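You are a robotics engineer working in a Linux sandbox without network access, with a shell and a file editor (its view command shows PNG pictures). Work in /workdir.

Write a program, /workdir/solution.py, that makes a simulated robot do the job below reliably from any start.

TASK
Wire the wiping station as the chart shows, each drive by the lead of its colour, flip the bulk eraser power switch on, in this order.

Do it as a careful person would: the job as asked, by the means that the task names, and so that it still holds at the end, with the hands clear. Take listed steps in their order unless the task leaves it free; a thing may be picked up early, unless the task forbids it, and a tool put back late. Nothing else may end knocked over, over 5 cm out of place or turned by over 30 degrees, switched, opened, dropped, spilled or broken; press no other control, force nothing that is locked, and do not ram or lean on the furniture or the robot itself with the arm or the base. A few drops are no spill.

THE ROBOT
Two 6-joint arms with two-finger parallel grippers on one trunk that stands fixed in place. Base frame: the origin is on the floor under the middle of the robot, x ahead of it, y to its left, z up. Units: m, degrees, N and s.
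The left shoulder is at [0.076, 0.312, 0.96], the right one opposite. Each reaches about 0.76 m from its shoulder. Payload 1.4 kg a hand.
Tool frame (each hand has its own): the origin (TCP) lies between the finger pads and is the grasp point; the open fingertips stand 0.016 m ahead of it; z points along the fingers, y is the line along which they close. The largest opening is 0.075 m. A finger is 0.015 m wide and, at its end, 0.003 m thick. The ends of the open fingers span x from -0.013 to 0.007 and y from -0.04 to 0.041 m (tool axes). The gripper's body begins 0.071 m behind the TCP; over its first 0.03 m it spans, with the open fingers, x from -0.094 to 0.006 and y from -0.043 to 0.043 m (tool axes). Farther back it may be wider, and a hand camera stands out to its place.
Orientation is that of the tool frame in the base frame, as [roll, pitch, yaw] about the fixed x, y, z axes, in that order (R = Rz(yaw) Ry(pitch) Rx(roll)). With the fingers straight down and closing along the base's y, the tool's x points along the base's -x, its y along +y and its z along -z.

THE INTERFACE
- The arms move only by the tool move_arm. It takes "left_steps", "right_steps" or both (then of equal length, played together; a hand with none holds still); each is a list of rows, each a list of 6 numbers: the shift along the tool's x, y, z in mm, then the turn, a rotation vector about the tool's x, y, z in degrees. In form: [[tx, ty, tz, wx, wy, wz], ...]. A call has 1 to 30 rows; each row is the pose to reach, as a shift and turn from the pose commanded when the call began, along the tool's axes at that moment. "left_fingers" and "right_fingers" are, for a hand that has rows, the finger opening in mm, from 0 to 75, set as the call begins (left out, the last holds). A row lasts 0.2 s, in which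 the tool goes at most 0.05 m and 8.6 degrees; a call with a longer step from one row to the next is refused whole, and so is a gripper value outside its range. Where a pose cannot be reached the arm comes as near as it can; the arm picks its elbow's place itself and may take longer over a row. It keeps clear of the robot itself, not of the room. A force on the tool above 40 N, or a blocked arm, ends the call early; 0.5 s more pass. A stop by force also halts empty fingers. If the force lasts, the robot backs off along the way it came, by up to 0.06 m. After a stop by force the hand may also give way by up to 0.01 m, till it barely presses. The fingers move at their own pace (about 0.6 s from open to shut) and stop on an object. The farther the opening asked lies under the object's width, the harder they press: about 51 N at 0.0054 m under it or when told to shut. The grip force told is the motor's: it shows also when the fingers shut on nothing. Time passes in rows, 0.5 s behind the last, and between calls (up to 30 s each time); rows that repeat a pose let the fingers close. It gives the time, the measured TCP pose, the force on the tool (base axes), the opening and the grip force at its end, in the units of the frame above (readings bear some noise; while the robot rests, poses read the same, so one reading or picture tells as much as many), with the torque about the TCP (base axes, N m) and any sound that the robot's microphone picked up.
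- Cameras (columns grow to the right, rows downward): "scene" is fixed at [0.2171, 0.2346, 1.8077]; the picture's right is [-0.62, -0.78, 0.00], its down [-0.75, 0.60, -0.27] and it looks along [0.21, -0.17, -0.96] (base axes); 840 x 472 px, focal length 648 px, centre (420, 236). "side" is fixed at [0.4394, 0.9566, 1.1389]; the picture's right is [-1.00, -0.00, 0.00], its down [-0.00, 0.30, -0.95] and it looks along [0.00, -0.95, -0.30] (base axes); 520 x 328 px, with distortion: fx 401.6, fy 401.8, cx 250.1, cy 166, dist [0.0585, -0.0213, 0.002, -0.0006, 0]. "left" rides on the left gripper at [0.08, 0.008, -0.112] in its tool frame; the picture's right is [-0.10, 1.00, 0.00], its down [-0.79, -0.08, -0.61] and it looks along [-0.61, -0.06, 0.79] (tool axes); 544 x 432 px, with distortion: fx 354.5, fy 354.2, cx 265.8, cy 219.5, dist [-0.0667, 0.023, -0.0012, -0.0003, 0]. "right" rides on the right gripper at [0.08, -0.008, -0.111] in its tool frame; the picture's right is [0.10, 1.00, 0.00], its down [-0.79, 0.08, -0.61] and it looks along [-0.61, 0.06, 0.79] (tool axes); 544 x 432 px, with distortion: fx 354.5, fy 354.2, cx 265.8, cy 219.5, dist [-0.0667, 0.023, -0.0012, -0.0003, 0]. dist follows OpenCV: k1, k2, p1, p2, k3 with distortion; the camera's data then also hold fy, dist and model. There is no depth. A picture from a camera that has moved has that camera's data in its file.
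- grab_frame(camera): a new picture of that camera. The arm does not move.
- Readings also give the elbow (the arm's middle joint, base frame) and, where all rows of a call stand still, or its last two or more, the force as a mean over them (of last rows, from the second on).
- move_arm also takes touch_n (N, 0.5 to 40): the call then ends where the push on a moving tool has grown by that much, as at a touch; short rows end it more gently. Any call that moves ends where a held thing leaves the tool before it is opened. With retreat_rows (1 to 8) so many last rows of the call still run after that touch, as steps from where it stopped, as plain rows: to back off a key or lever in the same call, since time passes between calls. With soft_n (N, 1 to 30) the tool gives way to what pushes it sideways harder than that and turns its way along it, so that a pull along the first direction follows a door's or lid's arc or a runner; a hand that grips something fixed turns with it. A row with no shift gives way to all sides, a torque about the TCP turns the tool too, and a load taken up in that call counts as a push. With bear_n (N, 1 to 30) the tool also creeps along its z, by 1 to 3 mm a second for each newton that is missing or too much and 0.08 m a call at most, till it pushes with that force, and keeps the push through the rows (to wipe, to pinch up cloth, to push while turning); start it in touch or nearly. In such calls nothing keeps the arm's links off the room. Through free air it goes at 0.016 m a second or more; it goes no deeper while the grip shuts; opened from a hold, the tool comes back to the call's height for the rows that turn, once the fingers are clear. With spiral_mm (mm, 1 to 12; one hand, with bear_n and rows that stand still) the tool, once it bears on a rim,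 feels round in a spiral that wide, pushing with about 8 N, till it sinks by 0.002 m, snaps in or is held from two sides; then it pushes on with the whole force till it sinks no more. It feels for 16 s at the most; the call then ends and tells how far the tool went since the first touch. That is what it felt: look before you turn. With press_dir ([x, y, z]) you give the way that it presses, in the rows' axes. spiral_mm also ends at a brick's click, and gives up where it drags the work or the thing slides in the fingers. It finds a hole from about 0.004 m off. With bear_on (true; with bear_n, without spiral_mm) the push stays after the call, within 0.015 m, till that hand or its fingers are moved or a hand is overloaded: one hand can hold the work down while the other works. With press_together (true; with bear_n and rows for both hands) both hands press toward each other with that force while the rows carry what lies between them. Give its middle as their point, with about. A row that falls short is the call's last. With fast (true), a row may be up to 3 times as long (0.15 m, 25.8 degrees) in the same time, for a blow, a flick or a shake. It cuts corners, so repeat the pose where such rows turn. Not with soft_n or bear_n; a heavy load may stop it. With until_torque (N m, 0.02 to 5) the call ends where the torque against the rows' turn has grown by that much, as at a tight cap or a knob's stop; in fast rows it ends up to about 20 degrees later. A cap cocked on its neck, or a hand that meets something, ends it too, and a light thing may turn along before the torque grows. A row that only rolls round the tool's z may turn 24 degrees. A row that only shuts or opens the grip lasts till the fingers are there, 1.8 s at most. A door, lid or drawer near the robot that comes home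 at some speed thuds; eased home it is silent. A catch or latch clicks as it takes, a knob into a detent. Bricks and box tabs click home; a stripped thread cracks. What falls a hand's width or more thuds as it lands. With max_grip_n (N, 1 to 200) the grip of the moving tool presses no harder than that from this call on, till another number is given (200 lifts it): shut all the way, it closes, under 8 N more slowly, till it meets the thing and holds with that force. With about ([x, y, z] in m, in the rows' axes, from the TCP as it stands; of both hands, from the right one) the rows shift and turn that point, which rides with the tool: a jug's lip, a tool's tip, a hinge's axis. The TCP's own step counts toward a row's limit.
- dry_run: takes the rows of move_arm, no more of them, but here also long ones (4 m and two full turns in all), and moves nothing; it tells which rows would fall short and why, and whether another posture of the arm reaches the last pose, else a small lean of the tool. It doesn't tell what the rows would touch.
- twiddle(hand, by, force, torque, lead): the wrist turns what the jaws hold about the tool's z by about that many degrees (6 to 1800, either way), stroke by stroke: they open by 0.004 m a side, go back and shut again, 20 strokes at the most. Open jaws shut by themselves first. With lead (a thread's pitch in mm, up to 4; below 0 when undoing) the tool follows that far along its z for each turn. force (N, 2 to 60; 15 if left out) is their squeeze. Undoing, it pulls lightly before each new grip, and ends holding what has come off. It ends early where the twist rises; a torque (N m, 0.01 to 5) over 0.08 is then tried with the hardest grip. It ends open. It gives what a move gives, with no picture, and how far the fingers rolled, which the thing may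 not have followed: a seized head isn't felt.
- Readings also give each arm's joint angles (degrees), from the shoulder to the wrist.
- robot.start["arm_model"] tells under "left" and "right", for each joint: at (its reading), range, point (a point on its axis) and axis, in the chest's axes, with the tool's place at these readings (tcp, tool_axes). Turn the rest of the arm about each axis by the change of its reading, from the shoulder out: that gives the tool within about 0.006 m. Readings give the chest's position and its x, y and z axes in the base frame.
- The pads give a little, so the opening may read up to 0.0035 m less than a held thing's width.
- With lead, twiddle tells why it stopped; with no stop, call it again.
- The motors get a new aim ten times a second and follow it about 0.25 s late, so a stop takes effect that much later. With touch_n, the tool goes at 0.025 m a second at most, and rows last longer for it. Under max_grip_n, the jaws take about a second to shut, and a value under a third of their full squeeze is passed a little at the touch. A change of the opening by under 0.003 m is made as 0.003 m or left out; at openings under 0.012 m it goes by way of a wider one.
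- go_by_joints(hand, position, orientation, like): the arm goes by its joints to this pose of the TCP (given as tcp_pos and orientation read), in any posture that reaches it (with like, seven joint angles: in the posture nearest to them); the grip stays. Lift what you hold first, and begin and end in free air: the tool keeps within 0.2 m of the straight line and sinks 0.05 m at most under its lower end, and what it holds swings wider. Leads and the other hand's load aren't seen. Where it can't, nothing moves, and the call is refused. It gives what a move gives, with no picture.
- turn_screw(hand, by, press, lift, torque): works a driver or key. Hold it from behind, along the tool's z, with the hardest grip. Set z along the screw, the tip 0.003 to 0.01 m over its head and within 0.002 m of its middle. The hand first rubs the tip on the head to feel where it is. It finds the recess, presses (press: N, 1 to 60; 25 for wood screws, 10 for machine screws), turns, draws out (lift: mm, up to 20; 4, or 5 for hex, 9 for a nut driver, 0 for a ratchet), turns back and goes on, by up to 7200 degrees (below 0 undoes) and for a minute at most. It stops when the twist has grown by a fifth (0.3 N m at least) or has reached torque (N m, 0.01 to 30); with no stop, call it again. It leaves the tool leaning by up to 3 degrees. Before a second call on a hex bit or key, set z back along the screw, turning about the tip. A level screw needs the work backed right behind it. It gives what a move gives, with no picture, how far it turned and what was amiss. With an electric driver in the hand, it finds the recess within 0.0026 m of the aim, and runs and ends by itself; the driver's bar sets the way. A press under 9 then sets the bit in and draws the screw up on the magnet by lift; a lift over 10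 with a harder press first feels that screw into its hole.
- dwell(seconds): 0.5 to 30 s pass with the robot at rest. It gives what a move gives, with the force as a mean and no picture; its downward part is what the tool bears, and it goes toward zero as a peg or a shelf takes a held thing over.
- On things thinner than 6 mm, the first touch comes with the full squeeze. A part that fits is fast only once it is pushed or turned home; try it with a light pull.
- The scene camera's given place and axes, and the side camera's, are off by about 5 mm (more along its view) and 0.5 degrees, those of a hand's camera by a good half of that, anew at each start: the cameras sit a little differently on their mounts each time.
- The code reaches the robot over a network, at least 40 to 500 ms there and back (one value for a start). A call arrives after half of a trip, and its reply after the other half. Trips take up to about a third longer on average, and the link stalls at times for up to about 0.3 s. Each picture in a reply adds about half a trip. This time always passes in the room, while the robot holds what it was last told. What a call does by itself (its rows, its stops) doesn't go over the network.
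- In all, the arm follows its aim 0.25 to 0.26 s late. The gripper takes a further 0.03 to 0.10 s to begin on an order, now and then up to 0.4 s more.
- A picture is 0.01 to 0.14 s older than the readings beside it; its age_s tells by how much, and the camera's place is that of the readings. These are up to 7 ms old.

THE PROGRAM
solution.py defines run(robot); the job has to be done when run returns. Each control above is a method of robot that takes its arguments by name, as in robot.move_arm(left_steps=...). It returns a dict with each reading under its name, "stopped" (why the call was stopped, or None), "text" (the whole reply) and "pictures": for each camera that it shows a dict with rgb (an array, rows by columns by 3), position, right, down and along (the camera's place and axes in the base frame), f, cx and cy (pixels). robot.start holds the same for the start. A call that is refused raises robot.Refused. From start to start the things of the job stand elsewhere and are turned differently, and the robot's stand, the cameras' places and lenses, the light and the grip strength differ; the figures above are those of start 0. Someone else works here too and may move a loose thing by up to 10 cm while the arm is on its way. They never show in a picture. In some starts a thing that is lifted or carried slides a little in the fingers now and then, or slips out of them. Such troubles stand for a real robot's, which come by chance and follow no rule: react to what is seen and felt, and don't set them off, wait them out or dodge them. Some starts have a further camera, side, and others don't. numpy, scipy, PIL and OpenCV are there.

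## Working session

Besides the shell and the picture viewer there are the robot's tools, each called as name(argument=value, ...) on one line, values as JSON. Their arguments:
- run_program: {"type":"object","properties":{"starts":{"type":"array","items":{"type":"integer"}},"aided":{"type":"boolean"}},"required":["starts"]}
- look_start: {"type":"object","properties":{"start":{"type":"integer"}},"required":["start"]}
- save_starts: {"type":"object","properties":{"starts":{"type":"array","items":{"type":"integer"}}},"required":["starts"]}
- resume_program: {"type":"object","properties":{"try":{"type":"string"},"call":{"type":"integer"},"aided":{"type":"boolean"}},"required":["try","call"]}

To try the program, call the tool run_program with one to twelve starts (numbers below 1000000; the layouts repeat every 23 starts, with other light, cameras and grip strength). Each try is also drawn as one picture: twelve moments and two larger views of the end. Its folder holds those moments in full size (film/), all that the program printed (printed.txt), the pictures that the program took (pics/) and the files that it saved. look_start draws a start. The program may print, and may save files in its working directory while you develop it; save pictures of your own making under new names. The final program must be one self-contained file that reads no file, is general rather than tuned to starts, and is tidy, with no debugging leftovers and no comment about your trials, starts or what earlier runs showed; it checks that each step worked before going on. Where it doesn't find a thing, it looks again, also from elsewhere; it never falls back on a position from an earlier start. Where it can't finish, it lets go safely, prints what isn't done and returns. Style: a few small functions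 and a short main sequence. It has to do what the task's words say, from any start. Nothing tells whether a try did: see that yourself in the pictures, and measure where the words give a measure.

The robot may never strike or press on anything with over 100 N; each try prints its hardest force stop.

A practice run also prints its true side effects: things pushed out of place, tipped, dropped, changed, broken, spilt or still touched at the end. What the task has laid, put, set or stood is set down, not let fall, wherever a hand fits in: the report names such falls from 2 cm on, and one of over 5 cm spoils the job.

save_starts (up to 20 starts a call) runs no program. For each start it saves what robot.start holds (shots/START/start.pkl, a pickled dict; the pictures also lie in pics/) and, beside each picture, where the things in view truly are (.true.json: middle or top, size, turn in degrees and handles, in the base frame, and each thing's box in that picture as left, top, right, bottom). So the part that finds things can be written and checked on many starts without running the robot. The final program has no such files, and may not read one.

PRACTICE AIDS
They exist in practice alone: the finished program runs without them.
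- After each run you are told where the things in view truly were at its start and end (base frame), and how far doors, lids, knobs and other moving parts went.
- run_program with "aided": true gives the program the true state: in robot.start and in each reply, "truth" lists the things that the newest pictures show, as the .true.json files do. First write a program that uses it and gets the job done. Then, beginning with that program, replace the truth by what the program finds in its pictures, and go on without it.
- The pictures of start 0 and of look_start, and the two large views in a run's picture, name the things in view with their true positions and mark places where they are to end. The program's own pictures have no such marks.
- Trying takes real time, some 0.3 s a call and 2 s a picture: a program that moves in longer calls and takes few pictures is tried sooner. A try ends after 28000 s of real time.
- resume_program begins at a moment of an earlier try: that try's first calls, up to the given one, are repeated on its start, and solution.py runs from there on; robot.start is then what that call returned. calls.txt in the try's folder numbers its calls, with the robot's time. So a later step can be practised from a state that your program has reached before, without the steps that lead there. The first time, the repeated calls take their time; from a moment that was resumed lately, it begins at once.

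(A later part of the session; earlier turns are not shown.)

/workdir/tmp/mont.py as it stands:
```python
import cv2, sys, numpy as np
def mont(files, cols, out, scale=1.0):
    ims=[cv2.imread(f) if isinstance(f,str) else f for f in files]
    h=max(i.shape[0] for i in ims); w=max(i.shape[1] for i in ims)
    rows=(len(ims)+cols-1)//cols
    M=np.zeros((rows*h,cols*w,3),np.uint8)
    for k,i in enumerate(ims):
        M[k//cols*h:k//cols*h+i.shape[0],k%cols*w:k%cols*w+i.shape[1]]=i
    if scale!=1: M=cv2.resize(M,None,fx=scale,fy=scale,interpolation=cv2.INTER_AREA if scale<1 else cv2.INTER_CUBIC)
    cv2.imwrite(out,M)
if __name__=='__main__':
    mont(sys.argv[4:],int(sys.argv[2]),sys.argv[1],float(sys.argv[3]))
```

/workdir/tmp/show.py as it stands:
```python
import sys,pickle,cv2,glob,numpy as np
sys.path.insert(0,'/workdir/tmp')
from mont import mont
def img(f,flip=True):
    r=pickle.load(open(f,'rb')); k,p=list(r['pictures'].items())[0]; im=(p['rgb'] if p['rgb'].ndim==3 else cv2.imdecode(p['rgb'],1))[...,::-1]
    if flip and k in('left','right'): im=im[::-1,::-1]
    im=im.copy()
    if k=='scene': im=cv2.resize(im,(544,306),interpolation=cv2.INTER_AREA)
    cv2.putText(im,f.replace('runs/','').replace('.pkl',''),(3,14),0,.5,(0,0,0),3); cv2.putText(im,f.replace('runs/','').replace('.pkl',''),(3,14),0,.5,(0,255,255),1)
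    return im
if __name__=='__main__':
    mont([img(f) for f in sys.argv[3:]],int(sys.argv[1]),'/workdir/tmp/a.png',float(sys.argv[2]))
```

run_program(starts=[58,59,60,61,62,63,64,65,66,67,68,80])

```text
start 58: the program ran to its end; ended at 1021 s after 449 calls; force stops 0; side effects: none; picture: runs/032_start58/film.png
truly, at the start (base frame, m): red drive lead middle [0.615, 0.366, 0.743]; red drive plug middle [0.59, 0.263, 0.745], turned 180.0 degrees; red drive plug middle [0.64, 0.263, 0.745], turned 180.0 degrees; yellow drive lead middle [0.378, 0.337, 0.743]; yellow drive plug middle [0.382, 0.232, 0.745], turned -164.0 degrees; yellow drive plug middle [0.43, 0.246, 0.745], turned -164.0 degrees; green drive lead middle [0.467, 0.341, 0.743]; green drive plug middle [0.481, 0.236, 0.745], turned -159.0 degrees; green drive plug middle [0.527, 0.254, 0.745], turned -159.0 degrees; blue drive lead middle [0.605, -0.224, 0.743]; blue drive plug middle [0.573, -0.123, 0.745], turned 4.0 degrees; blue drive plug middle [0.623, -0.119, 0.745], turned 4.0 degrees; white drive lead middle [0.367, -0.234, 0.743]; white drive plug middle [0.37, -0.128, 0.745], turned -15.0 degrees; white drive plug middle [0.418, -0.142, 0.745], turned -15.0 degrees; orange drive lead middle [0.496, -0.258, 0.743]
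truly, at the end (base frame, m): red drive lead middle [0.558, 0.098, 0.884]; red drive plug middle [0.568, 0.173, 0.857], turned 94.0 degrees; red drive plug middle [0.477, 0.079, 0.781], turned 87.0 degrees; yellow drive lead middle [0.557, 0.104, 0.868]; yellow drive plug middle [0.572, 0.129, 0.857], turned 95.0 degrees; yellow drive plug middle [0.478, 0.155, 0.781], turned 87.0 degrees; green drive lead middle [0.572, 0.017, 0.871]; green drive plug middle [0.575, 0.085, 0.857], turned 95.0 degrees; green drive plug middle [0.476, 0.004, 0.781], turned 87.0 degrees; blue drive lead middle [0.527, 0.024, 0.851]; blue drive plug middle [0.477, 0.117, 0.781], turned 89.0 degrees; blue drive plug middle [0.579, 0.041, 0.857], turned 93.0 degrees; white drive lead middle [0.573, -0.054, 0.836]; white drive plug middle [0.476, -0.034, 0.781], turned 88.0 degrees; white drive plug middle [0.582, -0.003, 0.857], turned 94.0 degrees; orange drive lead middle [0.56, 0.027, 0.883]

start 59: the program ran to its end; ended at 938 s after 471 calls; force stops 0; side effects: none; picture: runs/032_start59/film.png
truly, at the start (base frame, m): red drive lead middle [0.577, 0.35, 0.743]; red drive plug middle [0.565, 0.245, 0.745], turned -173.0 degrees; red drive plug middle [0.614, 0.251, 0.745], turned -173.0 degrees; yellow drive lead middle [0.403, 0.363, 0.743]; yellow drive plug middle [0.36, 0.267, 0.745], turned 170.0 degrees; yellow drive plug middle [0.409, 0.258, 0.745], turned 170.0 degrees; green drive lead middle [0.49, 0.392, 0.743]; green drive plug middle [0.47, 0.289, 0.745], turned -177.0 degrees; green drive plug middle [0.52, 0.291, 0.745], turned -177.0 degrees; blue drive lead middle [0.48, -0.346, 0.744]; blue drive plug middle [0.448, -0.245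, 0.745], turned 5.0 degrees; blue drive plug middle [0.497, -0.242, 0.746], turned 3.0 degrees; white drive lead middle [0.356, -0.211, 0.743]; white drive plug middle [0.372, -0.107, 0.745], turned -23.0 degrees; white drive plug middle [0.418, -0.127, 0.745], turned -23.0 degrees; orange drive lead middle [0.499, -0.248, 0.743]
truly, at the end (base frame, m): red drive lead middle [0.549, 0.113, 0.886]; red drive plug middle [0.586, 0.175, 0.857], turned 86.0 degrees; red drive plug middle [0.458, 0.108, 0.781], turned 89.0 degrees; yellow drive lead middle [0.537, 0.113, 0.865]; yellow drive plug middle [0.584, 0.131, 0.857], turned 86.0 degrees; yellow drive plug middle [0.457, 0.184, 0.781], turned 88.0 degrees; green drive lead middle [0.546, 0.03, 0.885]; green drive plug middle [0.582, 0.087, 0.857], turned 86.0 degrees; green drive plug middle [0.458, 0.031, 0.781], turned 89.0 degrees; blue drive lead middle [0.529, 0.045, 0.842]; blue drive plug middle [0.458, 0.145, 0.781], turned 89.0 degrees; blue drive plug middle [0.58, 0.043, 0.857], turned 85.0 degrees; white drive lead middle [0.552, -0.047, 0.838]; white drive plug middle [0.578, 0.0, 0.857], turned -94.0 degrees; white drive plug middle [0.458, -0.006, 0.781], turned -91.0 degrees; orange drive lead middle [0.551, 0.038, 0.88]

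start 60: the program ran to its end; ended at 89 s after 85 calls; force stops 0; side effects: none; picture: runs/032_start60/film.png
truly, at the start (base frame, m): red drive lead middle [0.649, 0.357, 0.743]; red drive plug middle [0.637, 0.253, 0.745], turned -173.0 degrees; red drive plug middle [0.686, 0.259, 0.745], turned -173.0 degrees; yellow drive lead middle [0.444, 0.364, 0.743]; yellow drive plug middle [0.378, 0.282, 0.745], turned 155.0 degrees; yellow drive plug middle [0.423, 0.26, 0.745], turned 155.0 degrees; green drive lead middle [0.538, 0.381, 0.743]; green drive plug middle [0.488, 0.288, 0.745], turned 165.0 degrees; green drive plug middle [0.536, 0.275, 0.745], turned 165.0 degrees; blue drive lead middle [0.594, -0.305, 0.743]; blue drive plug middle [0.565, -0.203, 0.745], turned 2.0 degrees; blue drive plug middle [0.615, -0.201, 0.745], turned 2.0 degrees; white drive lead middle [0.326, -0.275, 0.742]; white drive plug middle [0.355, -0.173, 0.745], turned -29.0 degrees; white drive plug middle [0.398, -0.198, 0.745], turned -29.0 degrees; orange drive lead middle [0.533, -0.228, 0.743]
truly, at the end (base frame, m): red drive lead middle [0.649, 0.357, 0.743]; red drive plug middle [0.637, 0.253, 0.745], turned -173.0 degrees; red drive plug middle [0.686, 0.259, 0.745], turned -173.0 degrees; yellow drive lead middle [0.444, 0.364, 0.743]; yellow drive plug middle [0.378, 0.282, 0.745], turned 155.0 degrees; yellow drive plug middle [0.423, 0.26, 0.745], turned 155.0 degrees; green drive lead middle [0.538, 0.381, 0.743]; green drive plug middle [0.488, 0.288, 0.745], turned 165.0 degrees; green drive plug middle [0.536, 0.275, 0.745], turned 165.0 degrees; blue drive lead middle [0.594, -0.305, 0.743]; blue drive plug middle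 [0.565, -0.203, 0.745], turned 2.0 degrees; blue drive plug middle [0.615, -0.201, 0.745], turned 2.0 degrees; white drive lead middle [0.326, -0.275, 0.742]; white drive plug middle [0.355, -0.173, 0.745], turned -29.0 degrees; white drive plug middle [0.398, -0.198, 0.745], turned -29.0 degrees; orange drive lead middle [0.533, -0.228, 0.743]

start 61: the program ran to its end; ended at 1185 s after 514 calls; force stops 0; side effects: none; picture: runs/032_start61/film.png
truly, at the start (base frame, m): red drive lead middle [0.651, 0.306, 0.743]; red drive plug middle [0.688, 0.207, 0.745], turned -146.0 degrees; red drive plug middle [0.729, 0.235, 0.745], turned -146.0 degrees; yellow drive lead middle [0.35, 0.355, 0.743]; yellow drive plug middle [0.35, 0.249, 0.745], turned -167.0 degrees; yellow drive plug middle [0.398, 0.261, 0.745], turned -167.0 degrees; green drive lead middle [0.432, 0.321, 0.743]; green drive plug middle [0.458, 0.219, 0.745], turned -152.0 degrees; green drive plug middle [0.502, 0.242, 0.745], turned -152.0 degrees; blue drive lead middle [0.63, -0.263, 0.743]; blue drive plug middle [0.621, -0.158, 0.745], turned -9.0 degrees; blue drive plug middle [0.67, -0.166, 0.745], turned -9.0 degrees; white drive lead middle [0.37, -0.282, 0.743]; white drive plug middle [0.359, -0.177, 0.745], turned -8.0 degrees; white drive plug middle [0.408, -0.184, 0.745], turned -8.0 degrees; orange drive lead middle [0.496, -0.249, 0.743]
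truly, at the end (base frame, m): red drive lead middle [0.529, 0.1, 0.899]; red drive plug middle [0.564, 0.172, 0.857], turned 88.0 degrees; red drive plug middle [0.457, 0.066, 0.781], turned 94.0 degrees; yellow drive lead middle [0.523, 0.098, 0.881]; yellow drive plug middle [0.452, 0.142, 0.781], turned -86.0 degrees; yellow drive plug middle [0.562, 0.128, 0.857], turned -93.0 degrees; green drive lead middle [0.531, 0.017, 0.9]; green drive plug middle [0.462, -0.01, 0.781], turned -87.0 degrees; green drive plug middle [0.561, 0.084, 0.857], turned -93.0 degrees; blue drive lead middle [0.506, 0.018, 0.851]; blue drive plug middle [0.454, 0.104, 0.781], turned 92.0 degrees; blue drive plug middle [0.559, 0.041, 0.857], turned 86.0 degrees; white drive lead middle [0.562, -0.047, 0.827]; white drive plug middle [0.466, -0.046, 0.781], turned 94.0 degrees; white drive plug middle [0.558, -0.004, 0.857], turned 87.0 degrees; orange drive lead middle [0.525, -0.059, 0.838]

start 62: the program ran to its end; ended at 1002 s after 467 calls; force stops 0; side effects: none; picture: runs/032_start62/film.png
truly, at the start (base frame, m): red drive lead middle [0.657, 0.371, 0.743]; red drive plug middle [0.627, 0.27, 0.745], turned 177.0 degrees; red drive plug middle [0.677, 0.268, 0.745], turned 177.0 degrees; yellow drive lead middle [0.376, 0.383, 0.743]; yellow drive plug middle [0.39, 0.279, 0.745], turned -159.0 degrees; yellow drive plug middle [0.437, 0.297, 0.745], turned -159.0 degrees; green drive lead middle [0.552, 0.363, 0.743]; green drive plug middle [0.504, 0.27, 0.745], turned 166.0 degrees; green drive plug middle [0.552, 0.258, 0.745], turned 166.0 degrees; blue drive lead middle [0.565, -0.283, 0.743]; blue drive plug middle [0.587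, -0.179, 0.745], turned -25.0 degrees; blue drive plug middle [0.632, -0.201, 0.745], turned -25.0 degrees; white drive lead middle [0.428, -0.295, 0.743]; white drive plug middle [0.384, -0.199, 0.745], turned 11.0 degrees; white drive plug middle [0.433, -0.19, 0.745], turned 11.0 degrees; orange drive lead middle [0.53, -0.302, 0.744]
truly, at the end (base frame, m): red drive lead middle [0.547, 0.098, 0.878]; red drive plug middle [0.568, 0.171, 0.857], turned 98.0 degrees; red drive plug middle [0.455, 0.082, 0.781], turned 95.0 degrees; yellow drive lead middle [0.539, 0.103, 0.857]; yellow drive plug middle [0.575, 0.128, 0.857], turned 98.0 degrees; yellow drive plug middle [0.447, 0.158, 0.781], turned 94.0 degrees; green drive lead middle [0.565, 0.016, 0.867]; green drive plug middle [0.583, 0.084, 0.857], turned 98.0 degrees; green drive plug middle [0.463, 0.007, 0.781], turned 94.0 degrees; blue drive lead middle [0.525, 0.032, 0.849]; blue drive plug middle [0.451, 0.121, 0.781], turned 96.0 degrees; blue drive plug middle [0.59, 0.041, 0.857], turned 99.0 degrees; white drive lead middle [0.559, -0.065, 0.865]; white drive plug middle [0.467, -0.03, 0.781], turned 96.0 degrees; white drive plug middle [0.597, -0.002, 0.857], turned 98.0 degrees; orange drive lead middle [0.559, 0.03, 0.882]

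start 63: the program ran to its end; ended at 922 s after 460 calls; force stops 1, the hardest at 40 N; side effects: none; picture: runs/032_start63/film.png
truly, at the start (base frame, m): red drive lead middle [0.576, 0.413, 0.743]; red drive plug middle [0.549, 0.31, 0.745], turned 179.0 degrees; red drive plug middle [0.599, 0.31, 0.745], turned 179.0 degrees; yellow drive lead middle [0.331, 0.368, 0.742]; yellow drive plug middle [0.355, 0.265, 0.745], turned -153.0 degrees; yellow drive plug middle [0.399, 0.288, 0.745], turned -153.0 degrees; green drive lead middle [0.446, 0.333, 0.743]; green drive plug middle [0.453, 0.228, 0.745], turned -162.0 degrees; green drive plug middle [0.501, 0.243, 0.745], turned -162.0 degrees; blue drive lead middle [0.628, -0.307, 0.743]; blue drive plug middle [0.566, -0.221, 0.745], turned 22.0 degrees; blue drive plug middle [0.612, -0.202, 0.745], turned 22.0 degrees; white drive lead middle [0.377, -0.243, 0.743]; white drive plug middle [0.388, -0.138, 0.745], turned -20.0 degrees; white drive plug middle [0.435, -0.155, 0.745], turned -20.0 degrees; orange drive lead middle [0.532, -0.245, 0.743]
truly, at the end (base frame, m): red drive lead middle [0.53, 0.094, 0.888]; red drive plug middle [0.555, 0.162, 0.857], turned 95.0 degrees; red drive plug middle [0.445, 0.075, 0.781], turned 97.0 degrees; yellow drive lead middle [0.52, 0.093, 0.868]; yellow drive plug middle [0.435, 0.15, 0.781], turned -83.0 degrees; yellow drive plug middle [0.559, 0.119, 0.857], turned -85.0 degrees; green drive lead middle [0.54, 0.011, 0.886]; green drive plug middle [0.563, 0.075, 0.857], turned 94.0 degrees; green drive plug middle [0.455, 0.0, 0.781], turned 97.0 degrees; blue drive lead middle [0.521, 0.025, 0.84]; blue drive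 plug middle [0.44, 0.113, 0.781], turned 96.0 degrees; blue drive plug middle [0.568, 0.031, 0.857], turned 94.0 degrees; white drive lead middle [0.559, -0.061, 0.837]; white drive plug middle [0.461, -0.036, 0.781], turned 97.0 degrees; white drive plug middle [0.572, -0.012, 0.857], turned 94.0 degrees; orange drive lead middle [0.529, -0.049, 0.829]

start 64: the program ran to its end; ended at 1032 s after 552 calls; force stops 1, the hardest at 40 N; side effects: none; picture: runs/032_start64/film.png
truly, at the start (base frame, m): red drive lead middle [0.618, 0.358, 0.743]; red drive plug middle [0.614, 0.252, 0.745], turned -169.0 degrees; red drive plug middle [0.663, 0.262, 0.745], turned -169.0 degrees; yellow drive lead middle [0.356, 0.332, 0.743]; yellow drive plug middle [0.391, 0.232, 0.745], turned -147.0 degrees; yellow drive plug middle [0.433, 0.26, 0.745], turned -147.0 degrees; green drive lead middle [0.489, 0.34, 0.743]; green drive plug middle [0.493, 0.235, 0.745], turned -164.0 degrees; green drive plug middle [0.542, 0.248, 0.745], turned -164.0 degrees; blue drive lead middle [0.601, -0.272, 0.744]; blue drive plug middle [0.604, -0.17, 0.745], turned -18.0 degrees; blue drive plug middle [0.65, -0.176, 0.745], turned -17.0 degrees; white drive lead middle [0.401, -0.29, 0.743]; white drive plug middle [0.356, -0.194, 0.745], turned 11.0 degrees; white drive plug middle [0.405, -0.184, 0.745], turned 11.0 degrees; orange drive lead middle [0.532, -0.254, 0.743]
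truly, at the end (base frame, m): red drive lead middle [0.525, 0.083, 0.881]; red drive plug middle [0.571, 0.158, 0.857], turned 84.0 degrees; red drive plug middle [0.427, 0.078, 0.781], turned 63.0 degrees; yellow drive lead middle [0.541, 0.177, 0.853]; yellow drive plug middle [0.461, 0.147, 0.781], turned -117.0 degrees; yellow drive plug middle [0.567, 0.116, 0.857], turned -97.0 degrees; green drive lead middle [0.509, 0.003, 0.863]; green drive plug middle [0.564, 0.07, 0.857], turned 85.0 degrees; green drive plug middle [0.394, 0.011, 0.781], turned 62.0 degrees; blue drive lead middle [0.493, 0.018, 0.852]; blue drive plug middle [0.445, 0.113, 0.781], turned 63.0 degrees; blue drive plug middle [0.56, 0.027, 0.857], turned 83.0 degrees; white drive lead middle [0.487, -0.067, 0.844]; white drive plug middle [0.378, -0.024, 0.781], turned 63.0 degrees; white drive plug middle [0.556, -0.016, 0.857], turned 84.0 degrees; orange drive lead middle [0.502, 0.012, 0.888]

start 65: the program ran to its end; ended at 852 s after 458 calls; force stops 0; side effects: none; picture: runs/032_start65/film.png
truly, at the start (base frame, m): red drive lead middle [0.592, 0.365, 0.744]; red drive plug middle [0.581, 0.257, 0.745], turned -172.0 degrees; red drive plug middle [0.63, 0.268, 0.745], turned -173.0 degrees; yellow drive lead middle [0.439, 0.352, 0.743]; yellow drive plug middle [0.381, 0.264, 0.745], turned 161.0 degrees; yellow drive plug middle [0.429, 0.247, 0.745], turned 161.0 degrees; green drive lead middle [0.531, 0.387, 0.743]; green drive plug middle [0.484, 0.291, 0.745], turned 167.0 degrees; green drive plug middle [0.528, 0.284, 0.745], turned 163.0 degrees; blue drive lead middle [0.641, -0.302, 0.743]; blue drive plug middle [0.581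, -0.215, 0.745], turned 21.0 degrees; blue drive plug middle [0.628, -0.197, 0.745], turned 21.0 degrees; white drive lead middle [0.335, -0.236, 0.742]; white drive plug middle [0.365, -0.135, 0.745], turned -30.0 degrees; white drive plug middle [0.408, -0.16, 0.745], turned -30.0 degrees; orange drive lead middle [0.542, -0.225, 0.743]
truly, at the end (base frame, m): red drive lead middle [0.548, 0.098, 0.88]; red drive plug middle [0.573, 0.167, 0.857], turned 93.0 degrees; red drive plug middle [0.46, 0.097, 0.781], turned 91.0 degrees; yellow drive lead middle [0.536, 0.103, 0.86]; yellow drive plug middle [0.576, 0.124, 0.857], turned 92.0 degrees; yellow drive plug middle [0.458, 0.173, 0.781], turned 90.0 degrees; green drive lead middle [0.548, 0.021, 0.885]; green drive plug middle [0.578, 0.08, 0.857], turned 92.0 degrees; green drive plug middle [0.462, 0.021, 0.781], turned 91.0 degrees; blue drive lead middle [0.523, 0.037, 0.846]; blue drive plug middle [0.459, 0.134, 0.781], turned 90.0 degrees; blue drive plug middle [0.581, 0.036, 0.857], turned 91.0 degrees; white drive lead middle [0.561, -0.052, 0.835]; white drive plug middle [0.584, -0.008, 0.857], turned -88.0 degrees; white drive plug middle [0.463, -0.017, 0.781], turned -89.0 degrees; orange drive lead middle [0.558, 0.033, 0.874]

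start 66: the program ran to its end; ended at 1180 s after 496 calls; force stops 1, the hardest at 46 N; side effects: none; picture: runs/032_start66/film.png
truly, at the start (base frame, m): red drive lead middle [0.609, 0.396, 0.743]; red drive plug middle [0.583, 0.293, 0.745], turned 177.0 degrees; red drive plug middle [0.633, 0.294, 0.745], turned -180.0 degrees; yellow drive lead middle [0.367, 0.344, 0.743]; yellow drive plug middle [0.378, 0.239, 0.745], turned -160.0 degrees; yellow drive plug middle [0.425, 0.256, 0.745], turned -160.0 degrees; green drive lead middle [0.542, 0.363, 0.743]; green drive plug middle [0.487, 0.274, 0.745], turned 161.0 degrees; green drive plug middle [0.534, 0.257, 0.745], turned 162.0 degrees; blue drive lead middle [0.626, -0.294, 0.743]; blue drive plug middle [0.588, -0.195, 0.745], turned 8.0 degrees; blue drive plug middle [0.638, -0.189, 0.745], turned 8.0 degrees; white drive lead middle [0.379, -0.246, 0.743]; white drive plug middle [0.373, -0.14, 0.745], turned -10.0 degrees; white drive plug middle [0.422, -0.149, 0.745], turned -10.0 degrees; orange drive lead middle [0.487, -0.238, 0.743]
truly, at the end (base frame, m): red drive lead middle [0.53, 0.11, 0.881]; red drive plug middle [0.558, 0.178, 0.857], turned 91.0 degrees; red drive plug middle [0.44, 0.101, 0.781], turned 96.0 degrees; yellow drive lead middle [0.52, 0.115, 0.855]; yellow drive plug middle [0.561, 0.134, 0.857], turned 91.0 degrees; yellow drive plug middle [0.43, 0.177, 0.781], turned 96.0 degrees; green drive lead middle [0.544, 0.027, 0.872]; green drive plug middle [0.563, 0.091, 0.857], turned 92.0 degrees; green drive plug middle [0.45, 0.026, 0.781], turned 96.0 degrees; blue drive lead middle [0.502, 0.045, 0.847]; blue drive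 plug middle [0.435, 0.139, 0.781], turned 98.0 degrees; blue drive plug middle [0.565, 0.047, 0.857], turned 92.0 degrees; white drive lead middle [0.553, -0.042, 0.832]; white drive plug middle [0.455, -0.011, 0.781], turned 98.0 degrees; white drive plug middle [0.568, 0.003, 0.857], turned 92.0 degrees; orange drive lead middle [0.511, -0.034, 0.839]

start 67: the program ran to its end; ended at 934 s after 472 calls; force stops 0; side effects: none; picture: runs/032_start67/film.png
truly, at the start (base frame, m): red drive lead middle [0.522, 0.425, 0.743]; red drive plug middle [0.503, 0.321, 0.745], turned -177.0 degrees; red drive plug middle [0.553, 0.324, 0.745], turned -177.0 degrees; yellow drive lead middle [0.441, 0.347, 0.743]; yellow drive plug middle [0.384, 0.258, 0.745], turned 161.0 degrees; yellow drive plug middle [0.432, 0.242, 0.745], turned 161.0 degrees; green drive lead middle [0.537, 0.356, 0.748]; green drive plug middle [0.506, 0.258, 0.745], turned 175.0 degrees; green drive plug middle [0.556, 0.253, 0.745], turned 175.0 degrees; blue drive lead middle [0.603, -0.262, 0.743]; blue drive plug middle [0.599, -0.157, 0.745], turned -12.0 degrees; blue drive plug middle [0.648, -0.167, 0.745], turned -12.0 degrees; white drive lead middle [0.394, -0.252, 0.743]; white drive plug middle [0.375, -0.148, 0.745], turned -4.0 degrees; white drive plug middle [0.425, -0.151, 0.745], turned -4.0 degrees; orange drive lead middle [0.504, -0.276, 0.743]
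truly, at the end (base frame, m): red drive lead middle [0.553, 0.086, 0.889]; red drive plug middle [0.584, 0.145, 0.857], turned 89.0 degrees; red drive plug middle [0.469, 0.086, 0.782], turned 93.0 degrees; yellow drive lead middle [0.555, 0.177, 0.847]; yellow drive plug middle [0.584, 0.101, 0.857], turned 89.0 degrees; yellow drive plug middle [0.465, 0.162, 0.781], turned 92.0 degrees; green drive lead middle [0.56, -0.005, 0.878]; green drive plug middle [0.474, 0.01, 0.781], turned -88.0 degrees; green drive plug middle [0.584, 0.056, 0.857], turned -91.0 degrees; blue drive lead middle [0.521, 0.025, 0.835]; blue drive plug middle [0.467, 0.124, 0.781], turned 91.0 degrees; blue drive plug middle [0.584, 0.013, 0.857], turned 88.0 degrees; white drive lead middle [0.562, -0.079, 0.85]; white drive plug middle [0.477, -0.027, 0.781], turned 93.0 degrees; white drive plug middle [0.583, -0.031, 0.857], turned 88.0 degrees; orange drive lead middle [0.571, 0.023, 0.859]

start 68: the program ran to its end; ended at 1043 s after 491 calls; force stops 0; side effects: none; picture: runs/032_start68/film.png
truly, at the start (base frame, m): red drive lead middle [0.699, 0.335, 0.744]; red drive plug middle [0.648, 0.248, 0.745], turned 155.0 degrees; red drive plug middle [0.694, 0.227, 0.745], turned 155.0 degrees; yellow drive lead middle [0.382, 0.357, 0.743]; yellow drive plug middle [0.348, 0.257, 0.745], turned 175.0 degrees; yellow drive plug middle [0.398, 0.252, 0.745], turned 175.0 degrees; green drive lead middle [0.548, 0.359, 0.743]; green drive plug middle [0.502, 0.264, 0.745], turned 168.0 degrees; green drive plug middle [0.551, 0.253, 0.745], turned 168.0 degrees; blue drive lead middle [0.673, -0.23, 0.743]; blue drive plug middle [0.629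, -0.134, 0.745], turned 11.0 degrees; blue drive plug middle [0.678, -0.125, 0.745], turned 11.0 degrees; white drive lead middle [0.415, -0.263, 0.743]; white drive plug middle [0.385, -0.162, 0.745], turned 2.0 degrees; white drive plug middle [0.435, -0.16, 0.745], turned 2.0 degrees; orange drive lead middle [0.573, -0.21, 0.743]
truly, at the end (base frame, m): red drive lead middle [0.543, 0.118, 0.891]; red drive plug middle [0.558, 0.178, 0.857], turned 89.0 degrees; red drive plug middle [0.461, 0.101, 0.781], turned 89.0 degrees; yellow drive lead middle [0.54, 0.112, 0.853]; yellow drive plug middle [0.559, 0.135, 0.857], turned 90.0 degrees; yellow drive plug middle [0.462, 0.177, 0.781], turned 88.0 degrees; green drive lead middle [0.554, 0.028, 0.873]; green drive plug middle [0.559, 0.091, 0.857], turned 90.0 degrees; green drive plug middle [0.461, 0.025, 0.781], turned 88.0 degrees; blue drive lead middle [0.512, 0.041, 0.851]; blue drive plug middle [0.462, 0.139, 0.781], turned 89.0 degrees; blue drive plug middle [0.558, 0.046, 0.857], turned 88.0 degrees; white drive lead middle [0.538, -0.055, 0.871]; white drive plug middle [0.461, -0.013, 0.781], turned 91.0 degrees; white drive plug middle [0.558, 0.004, 0.858], turned 90.0 degrees; orange drive lead middle [0.554, 0.036, 0.873]

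start 80: the program ran to its end; ended at 917 s after 430 calls; force stops 0; side effects: none; picture: runs/032_start80/film.png
truly, at the start (base frame, m): red drive lead middle [0.686, 0.324, 0.743]; red drive plug middle [0.607, 0.254, 0.745], turned 145.0 degrees; red drive plug middle [0.648, 0.226, 0.745], turned 145.0 degrees; yellow drive lead middle [0.422, 0.319, 0.743]; yellow drive plug middle [0.352, 0.24, 0.745], turned 152.0 degrees; yellow drive plug middle [0.396, 0.217, 0.745], turned 152.0 degrees; green drive lead middle [0.532, 0.337, 0.743]; green drive plug middle [0.508, 0.234, 0.745], turned -180.0 degrees; green drive plug middle [0.558, 0.234, 0.745], turned -180.0 degrees; blue drive lead middle [0.599, -0.313, 0.743]; blue drive plug middle [0.583, -0.215, 0.746], turned -7.0 degrees; blue drive plug middle [0.621, -0.208, 0.745], turned 0.0 degrees; white drive lead middle [0.371, -0.287, 0.743]; white drive plug middle [0.377, -0.182, 0.745], turned -17.0 degrees; white drive plug middle [0.425, -0.197, 0.745], turned -17.0 degrees; orange drive lead middle [0.543, -0.294, 0.744]
truly, at the end (base frame, m): red drive lead middle [0.525, 0.074, 0.879]; red drive plug middle [0.553, 0.142, 0.857], turned 93.0 degrees; red drive plug middle [0.434, 0.07, 0.781], turned 96.0 degrees; yellow drive lead middle [0.513, 0.079, 0.858]; yellow drive plug middle [0.556, 0.098, 0.857], turned 93.0 degrees; yellow drive plug middle [0.424, 0.145, 0.781], turned 96.0 degrees; green drive lead middle [0.54, -0.006, 0.871]; green drive plug middle [0.558, 0.055, 0.857], turned 93.0 degrees; green drive plug middle [0.445, -0.005, 0.781], turned 96.0 degrees; blue drive lead middle [0.498, 0.012, 0.847]; blue drive plug middle [0.429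, 0.108, 0.781], turned 98.0 degrees; blue drive plug middle [0.561, 0.011, 0.857], turned 92.0 degrees; white drive lead middle [0.547, -0.076, 0.834]; white drive plug middle [0.45, -0.042, 0.781], turned 97.0 degrees; white drive plug middle [0.564, -0.033, 0.857], turned 92.0 degrees; orange drive lead middle [0.504, -0.067, 0.84]
```

```bash
cd /workdir; grep -v "^  #" runs/032_start60/log.txt | cut -c1-230; for d in runs/032_*; do echo $d $(grep -c . $d/printed.txt) $(grep -h "SWITCH\|Not done\|Nothing" $d/log.txt | cut -c1-90); done; grep -h EVENT runs/032*/log.txt | cut -c1-200
```

```text
survey left [0.5716 0.068  0.8346] [2.1113 1.4835 7.3216] ['red', 'yellow', 'green', 'blue', 'white', 'orange'] 1.0015432028672102 [-0.1129  0.0072 -0.0755] [2.0118 1.6137 0.0096] 6
  sight [0.572  0.0634 0.8307] [1.8099 1.7162 7.392 ] 1.1171499974960755
  sight [0.5747 0.0662 0.8351] [2.3956 1.9755 7.8891] 0.9051222756758096
survey right [0.5687 0.0506 0.8324] [1.1251 3.2531 6.2349] ['red', 'yellow', 'green', 'blue', 'white', 'orange'] 0.930533995566763 [-0.113   0.0069 -0.0755] [ 0.9089  3.3163 -1.1641] 4
survey right [0.5629 0.0917 0.8317] [1.167  2.8424 6.3107] ['orange', 'red', 'yellow', 'green', 'blue', 'white'] 0.8202661366285867 [-0.1126 -0.0365 -0.0755] [ 0.98    2.9102 -1.0879] 2
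survey right [0.5682 0.054  0.834 ] [1.4895 2.4612 6.7871] ['red', 'yellow', 'green', 'blue', 'white', 'orange'] 0.8038808367319289 [-0.1118  0.0076 -0.0755] [ 1.3238  2.5523 -0.7421] 3
survey right [0.5662 0.0506 0.832 ] [1.1898 3.6656 6.3405] ['red', 'yellow', 'green', 'blue', 'white', 'orange'] 0.9140074556800174 [-0.113   0.0069 -0.0755] [ 0.9463  3.7324 -1.0923] 2
CALIBRATED {'left': array([ 0.    , -0.2673, -0.1154, -2.0723, -0.0878,  0.776 ]), 'right': array([-0.,  0.,  0., -0., -0.,  0.])} [0.5824 0.0586 0.8451] [0.     0.     8.0322] 1.151305326597261 3 ['yellow', 'blue', 'red', 'orange
survey left [0.5708 0.0679 0.8344] [2.1496 1.4564 7.3312] ['red', 'yellow', 'green', 'blue', 'white', 'orange'] 1.0254800051575317 [-0.1127  0.0071 -0.0755] [2.0515 1.5889 0.0202] 6
  sight [0.5722 0.0634 0.8304] [1.8058 1.7408 7.4239] 1.1284914036928266
  sight [0.5752 0.0665 0.8354] [2.3777 1.7284 8.0598] 0.904719208732923
survey right [0.5684 0.0497 0.8323] [1.1418 3.0041 5.9747] ['red', 'yellow', 'green', 'blue', 'white', 'orange'] 0.868139349498319 [-0.1123  0.0066 -0.0755] [ 0.9477  3.0682 -1.2506] 2
survey right [0.5624 0.0921 0.8316] [1.1983 3.2486 6.4318] ['orange', 'red', 'yellow', 'green', 'blue', 'white'] 0.7904585790101549 [-0.1153 -0.0368 -0.0755] [ 0.9487  3.3283 -2.2384] 1
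survey right [0.5691 0.0536 0.8338] [1.3765 3.4008 6.6932] ['red', 'yellow', 'green', 'blue', 'white', 'orange'] 0.82885190784494 [-0.1131  0.007  -0.0755] [ 1.1387  3.4828 -1.0241] 3
survey right [0.5659 0.0509 0.8321] [1.1297 2.9774 6.3664] ['red', 'yellow', 'green', 'blue', 'white', 'orange'] 0.9443384169893149 [-0.1124  0.0072 -0.0755] [ 0.9326  3.0424 -1.0515] 3
CALIBRATED {'left': array([ 0.    , -0.2864, -0.0831, -2.059 , -0.2139,  0.6676]), 'right': array([-0.,  0., -0.,  0.,  0.,  0.])} [0.5819 0.0581 0.8448] [0.     0.     7.9621] 1.1438647509332722 3 ['yellow', 'blue', 'red', 'orang
survey left [0.5711 0.0681 0.8346] [2.1473 1.272  7.3935] ['red', 'yellow', 'green', 'blue', 'white', 'orange'] 1.0143369602639234 [-0.1126  0.0072 -0.0755] [2.0607 1.4068 0.0618] 6
  sight [0.5729 0.0624 0.8314] [1.7532 1.636  7.1803] 1.1399225316528332
  sight [0.5755 0.0657 0.8356] [2.2878 1.8603 7.9742] 0.9169803166567712
survey right [0.5689 0.0498 0.832 ] [1.2229 3.2664 6.1851] ['red', 'yellow', 'green', 'blue', 'white', 'orange'] 0.8571057719360071 [-0.1129  0.007  -0.0755] [ 1.0082  3.3355 -1.1425] 2
survey right [0.5616 0.0919 0.8322] [1.2315 2.2583 6.1679] ['orange', 'red', 'yellow', 'green', 'blue', 'white'] 0.8296960437868968 [-0.1119 -0.0371 -0.0755] [ 1.0874  2.3302 -1.0102] 2
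survey right [0.5679 0.0537 0.8344] [1.4265 1.8793 6.7064] ['red', 'yellow', 'green', 'blue', 'white', 'orange'] 0.7310142809735108 [-0.1112  0.0079 -0.0755] [ 1.3045  1.968  -0.7565] 2
survey right [0.5659 0.0509 0.8315] [1.1102 3.3249 6.4657] ['red', 'yellow', 'green', 'blue', 'white', 'orange'] 0.9472333412422723 [-0.1129  0.0071 -0.0755] [ 0.8848  3.3893 -1.1542] 2
CALIBRATED {'left': array([-0.    , -0.3126, -0.0179, -2.0123, -0.2085,  0.6842]), 'right': array([ 0.,  0.,  0., -0., -0., -0.])} [0.5819 0.0579 0.8447] [0.     0.     7.8721] 1.3843694014342849 3 ['yellow', 'blue', 'red', 'orang
Nothing done: the station or its chart was not found.
runs/032_start58 0 SWITCH 8 click 0.80 [581.5 75.9 843.3] [-0. 0.1 6.4] n6 [ 0.3 0.3 -0.2] 0.00771315395
runs/032_start59 0 SWITCH 8 click 0.78 [575.5 61.5 842.2] [ 0.1 -0.1 -3. ] n6 [-0.1 -0.6 0.4] 0.00794242887
runs/032_start60 0 Nothing done: the station or its chart was not found.
runs/032_start61 0 SWITCH 8 click 0.81 [561.9 68.7 842.4] [-0.1 -0.1 -1.8] n6 [-0.2 0. -0.3] 0.00751677717
runs/032_start62 0 SWITCH 8 click 0.78 [579. 67.4 843.2] [ 0.2 0. 10.3] n6 [-0.2 0.4 -0.5] 0.00774406186
runs/032_start63 0 SWITCH 8 click 0.76 [566.2 60. 843.2] [-0.1 0.1 6.4] n6 [ 1. 0.7 -0.6] 0.00740697227
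runs/032_start64 0 SWITCH 8 clickthud 0.88 [556.7 51.8 842.5] [-0.2 -0. -3.9] n3 [-26. -10.4 0.3] 0.0 SWITCH 14 0.88 [555.1 53.8 841.6] [-0.2 0.1 -3.6] n2 [-0.8 -1.1 0.2] 0.0 SWITCH 20 0.90 [555.3 53.3 841.4] [-0.2 0.3 -3.6] n2 [-0.9 -1.5 0.2] 0.0 SWITCH 8 0.89 [555.1 53.5 841.7] [-0.2 0.1 -3.5] n2 [-0.9 -1.2 0.2] 0.0 Not done: all leads are wired, but the switch is still off.
runs/032_start65 0 SWITCH 8 click 0.79 [573.1 51.8 841.2] [-0.2 -0.1 2.8] n6 [-1.1 -0.8 1.6] 0.00762094480
runs/032_start66 0 SWITCH 8 click 0.76 [566.2 61.3 843.9] [-0. -0. 2.1] n6 [-0.1 -0.4 -0.1] 0.00756141545
runs/032_start67 0 SWITCH 8 click 0.80 [586.1 25.5 841.1] [ 0. -0. -0.9] n6 [ 0.2 -0.3 0.5] 0.00782287793
runs/032_start68 0 SWITCH 8 click 0.74 [555.9 74.3 843. ] [0.2 0. 1. ] n6 [-0.1 -0.9 0.1] 0.00774409370132
runs/032_start80 0 SWITCH 8 click 0.69 [558.9 34. 843.3] [-0. 0. 3.2] n6 [-0. -0.3 0.7] 0.00751097798
EVENT 300 seat stopped in row 4 (right hand): the force on the tool passed its limit at 40 N (the readings are from after the stop); the commanded pose is now the measured one snap
EVENT 491 tilt_lever stopped in row 3 (right hand): the force on the tool passed its limit at 40 N (the readings are from after the stop); the commanded pose is now the measured one None
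EVENT 493 switch_on stopped in row 6 (right hand): the held thing left the tool; the commanded pose is now the measured one thud
EVENT 3 leave_start stopped in row 3 (right hand): the force on the tool passed its limit at 46 N (the readings are from after the stop); the commanded pose is now the measured one None
```

```bash
cd /workdir && cat tmp/sum.py | head -40; python3 tmp/sum.py runs/032_start64 runs/032_start61 runs/032_start66 | cut -c1-260
```

```text
import re,sys,glob
for d in sys.argv[1:]:
    out=[]; n=0; t=0; hang=0
    for l in open(d+'/log.txt'):
        m=re.match(r'  #(\d+) \w+ t=([\d.]+)',l)
        if m: n,t=int(m[1]),float(m[2]); continue
        w=l.split()
        if not w: continue
        if w[0]=='plan': out.append(f"\n  #{n} t{t:.0f} {w[2][:3]}/{w[1][0]}"+('*' if 'None' in l else ''))
        elif w[0]=='hang': hang+=1
        elif w[0]=='pinched': out.append(f"p{float(w[1])*1000:.1f}")
        elif w[0]=='present': out.append('P')
        elif w[0]=='CAUGHT': out.append((f"[{hang}]" if hang else '')+f"C{float(w[1])*1000:.1f}"); hang=0
        elif w[0]=='held': out.append('g')
        elif len(w)>2 and w[1] in('drive','hub'):
            k=w[2].split('_')[1][1]
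            if k in 'ld': out[-1]+=k
        elif w[0]=='SEAT': out[-1]+='S'+'!'*('snap' in l)
        elif w[0] in('HIGHER','PULL','SLIPPED','LAY','HANG','UNPLUG','EVENT','REFUSED','SWITCH','CAPPED','Not','Traceback'):
            out.append((f"[{hang}]" if hang else '')+f"{w[0]}#{n}"+(':'+' '.join(w[1:])[:60] if w[0] in('EVENT','SLIPPED','REFUSED','Not') else ':'+' '.join(w[1:3]+w[-1:])[:24] if w[0]=='SWITCH' else '')); hang=0
    print(d[5:],f"t{t:.0f}",' '.join(out))
032_start64 t1032 
  #28 t33 yel/l p3.1 [6]C16.4 C16.4 [6]C16.0 C16.4 gldSS! gldllldS! 
  #122 t240 gre/l p3.1 [2]C16.0 C16.0 P [4]C16.4 gllldS! gldS! 
  #195 t392 red/l p3.1 [4]C16.0 C16.4 [2]C16.4 gldSS! glldS! 
  #271 t546 whi/r p3.1 [2]C16.4 [2]C16.4 C16.4 gllS! glldS! 
  #336 t671 blu/r p3.1 [2]C16.4 [2]C16.4 gldS! glllllldSS! 
  #410 t815 ora/r p3.1 [2]C16.4 C16.4 P [4]C16.0 glldS! gldS! EVENT#491:491 tilt_lever stopped in row 3 (right hand): the force on t EVENT#493:493 switch_on stopped in row 6 (right hand): the held thing  SWITCH#496:8 clickthud 0.0 SWITCH#514:14 0.88 0.0 SWITCH
032_start61 t1185 
  #32 t48 whi/r p3.0 [2]C16.5 [2]C16.2 [4]C16.1 glldldS! glldldlldl PULL#119 PULL#120 glldS! 
  #137 t307 ora/r p3.2 [2]C16.1 [2]C16.2 glldS! glldS! 
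  #200 t455 blu/r p2.2 [2]C16.1 C16.1 C16.1 [2]C16.3 C16.1 gldS! gllldS! 
  #280 t635 gre/l p3.2 [2]C16.1 P [4]C16.1 gldS! gldS! 
  #345 t790 yel/l p3.0 [2]C16.1 [2]C16.1 glldS! glldldS! 
  #412 t949 red/l* p3.2 LAY#421 
  #428 t982 red/l p3.3 [2]C16.1 P [4]C16.2 C16.1 gldSS! gldS! SWITCH#512:8 click 0.00751677717597
032_start66 t1180 EVENT#3:3 leave_start stopped in row 3 (right hand): the force on th 
  #30 t48 yel/l p3.2 [6]C16.2 C16.2 [2]C16.2 gldS! gldS! 
  #105 t234 gre/l p2.9 [2]C16.2 C16.2 [2]C16.2 gldS! gldS! 
  #168 t381 red/l p3.2 [6]C16.2 C16.4 [2]C16.4 glldS! glldS! 
  #248 t578 whi/r p3.2 [2]C16.4 C16.4 C15.8 C15.1 [2]C16.2 [6]C16.2 glldS! gldS! 
  #342 t801 ora/r p3.2 [2]C16.2 [6]C16.2 gldS! gldS! 
  #410 t970 blu/r p3.2 [2]C16.2 [6]C16.4 C16.4 gldS! gldS! SWITCH#494:8 click 0.00756141545332
```

```bash
cd /workdir && awk '/#478 /{f=1} f' runs/032_start64/log.txt | cut -c1-220 | head -48; ls runs/032_start64 | tail -32 | tr '\n' ' '; d=runs/032_start64; python3 tmp/show.py 3 0.9 $(ls $d/p4[89]* | tail -9)
```

```text
p462_rdraw_back.pkl p468_lenter.pkl p470_lenter.pkl p472_lland.pkl p474_ldraw_back.pkl p478_srun.pkl p481_rtilt_lever.pkl p483_rtilt_lever.pkl p485_rtilt_lever.pkl p487_rtilt_lever.pkl p489_rtilt_lever.pkl p495_rswitch_onA.pkl p497_rswitch_onB.pkl p501_rtilt_lever.pkl p504_rtilt_lever.pkl p507_rtilt_lever.pkl p513_rswitch_onA.pkl p515_rswitch_onB.pkl p519_rtilt_lever.pkl p522_rtilt_lever.pkl p525_rtilt_lever.pkl p531_rswitch_onA.pkl p533_rswitch_onB.pkl p537_rtilt_lever.pkl p540_rtilt_lever.pkl p543_rtilt_lever.pkl p549_rswitch_onA.pkl p551_rswitch_onB.pkl pics printed.txt rec.pkl solution.py 
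```

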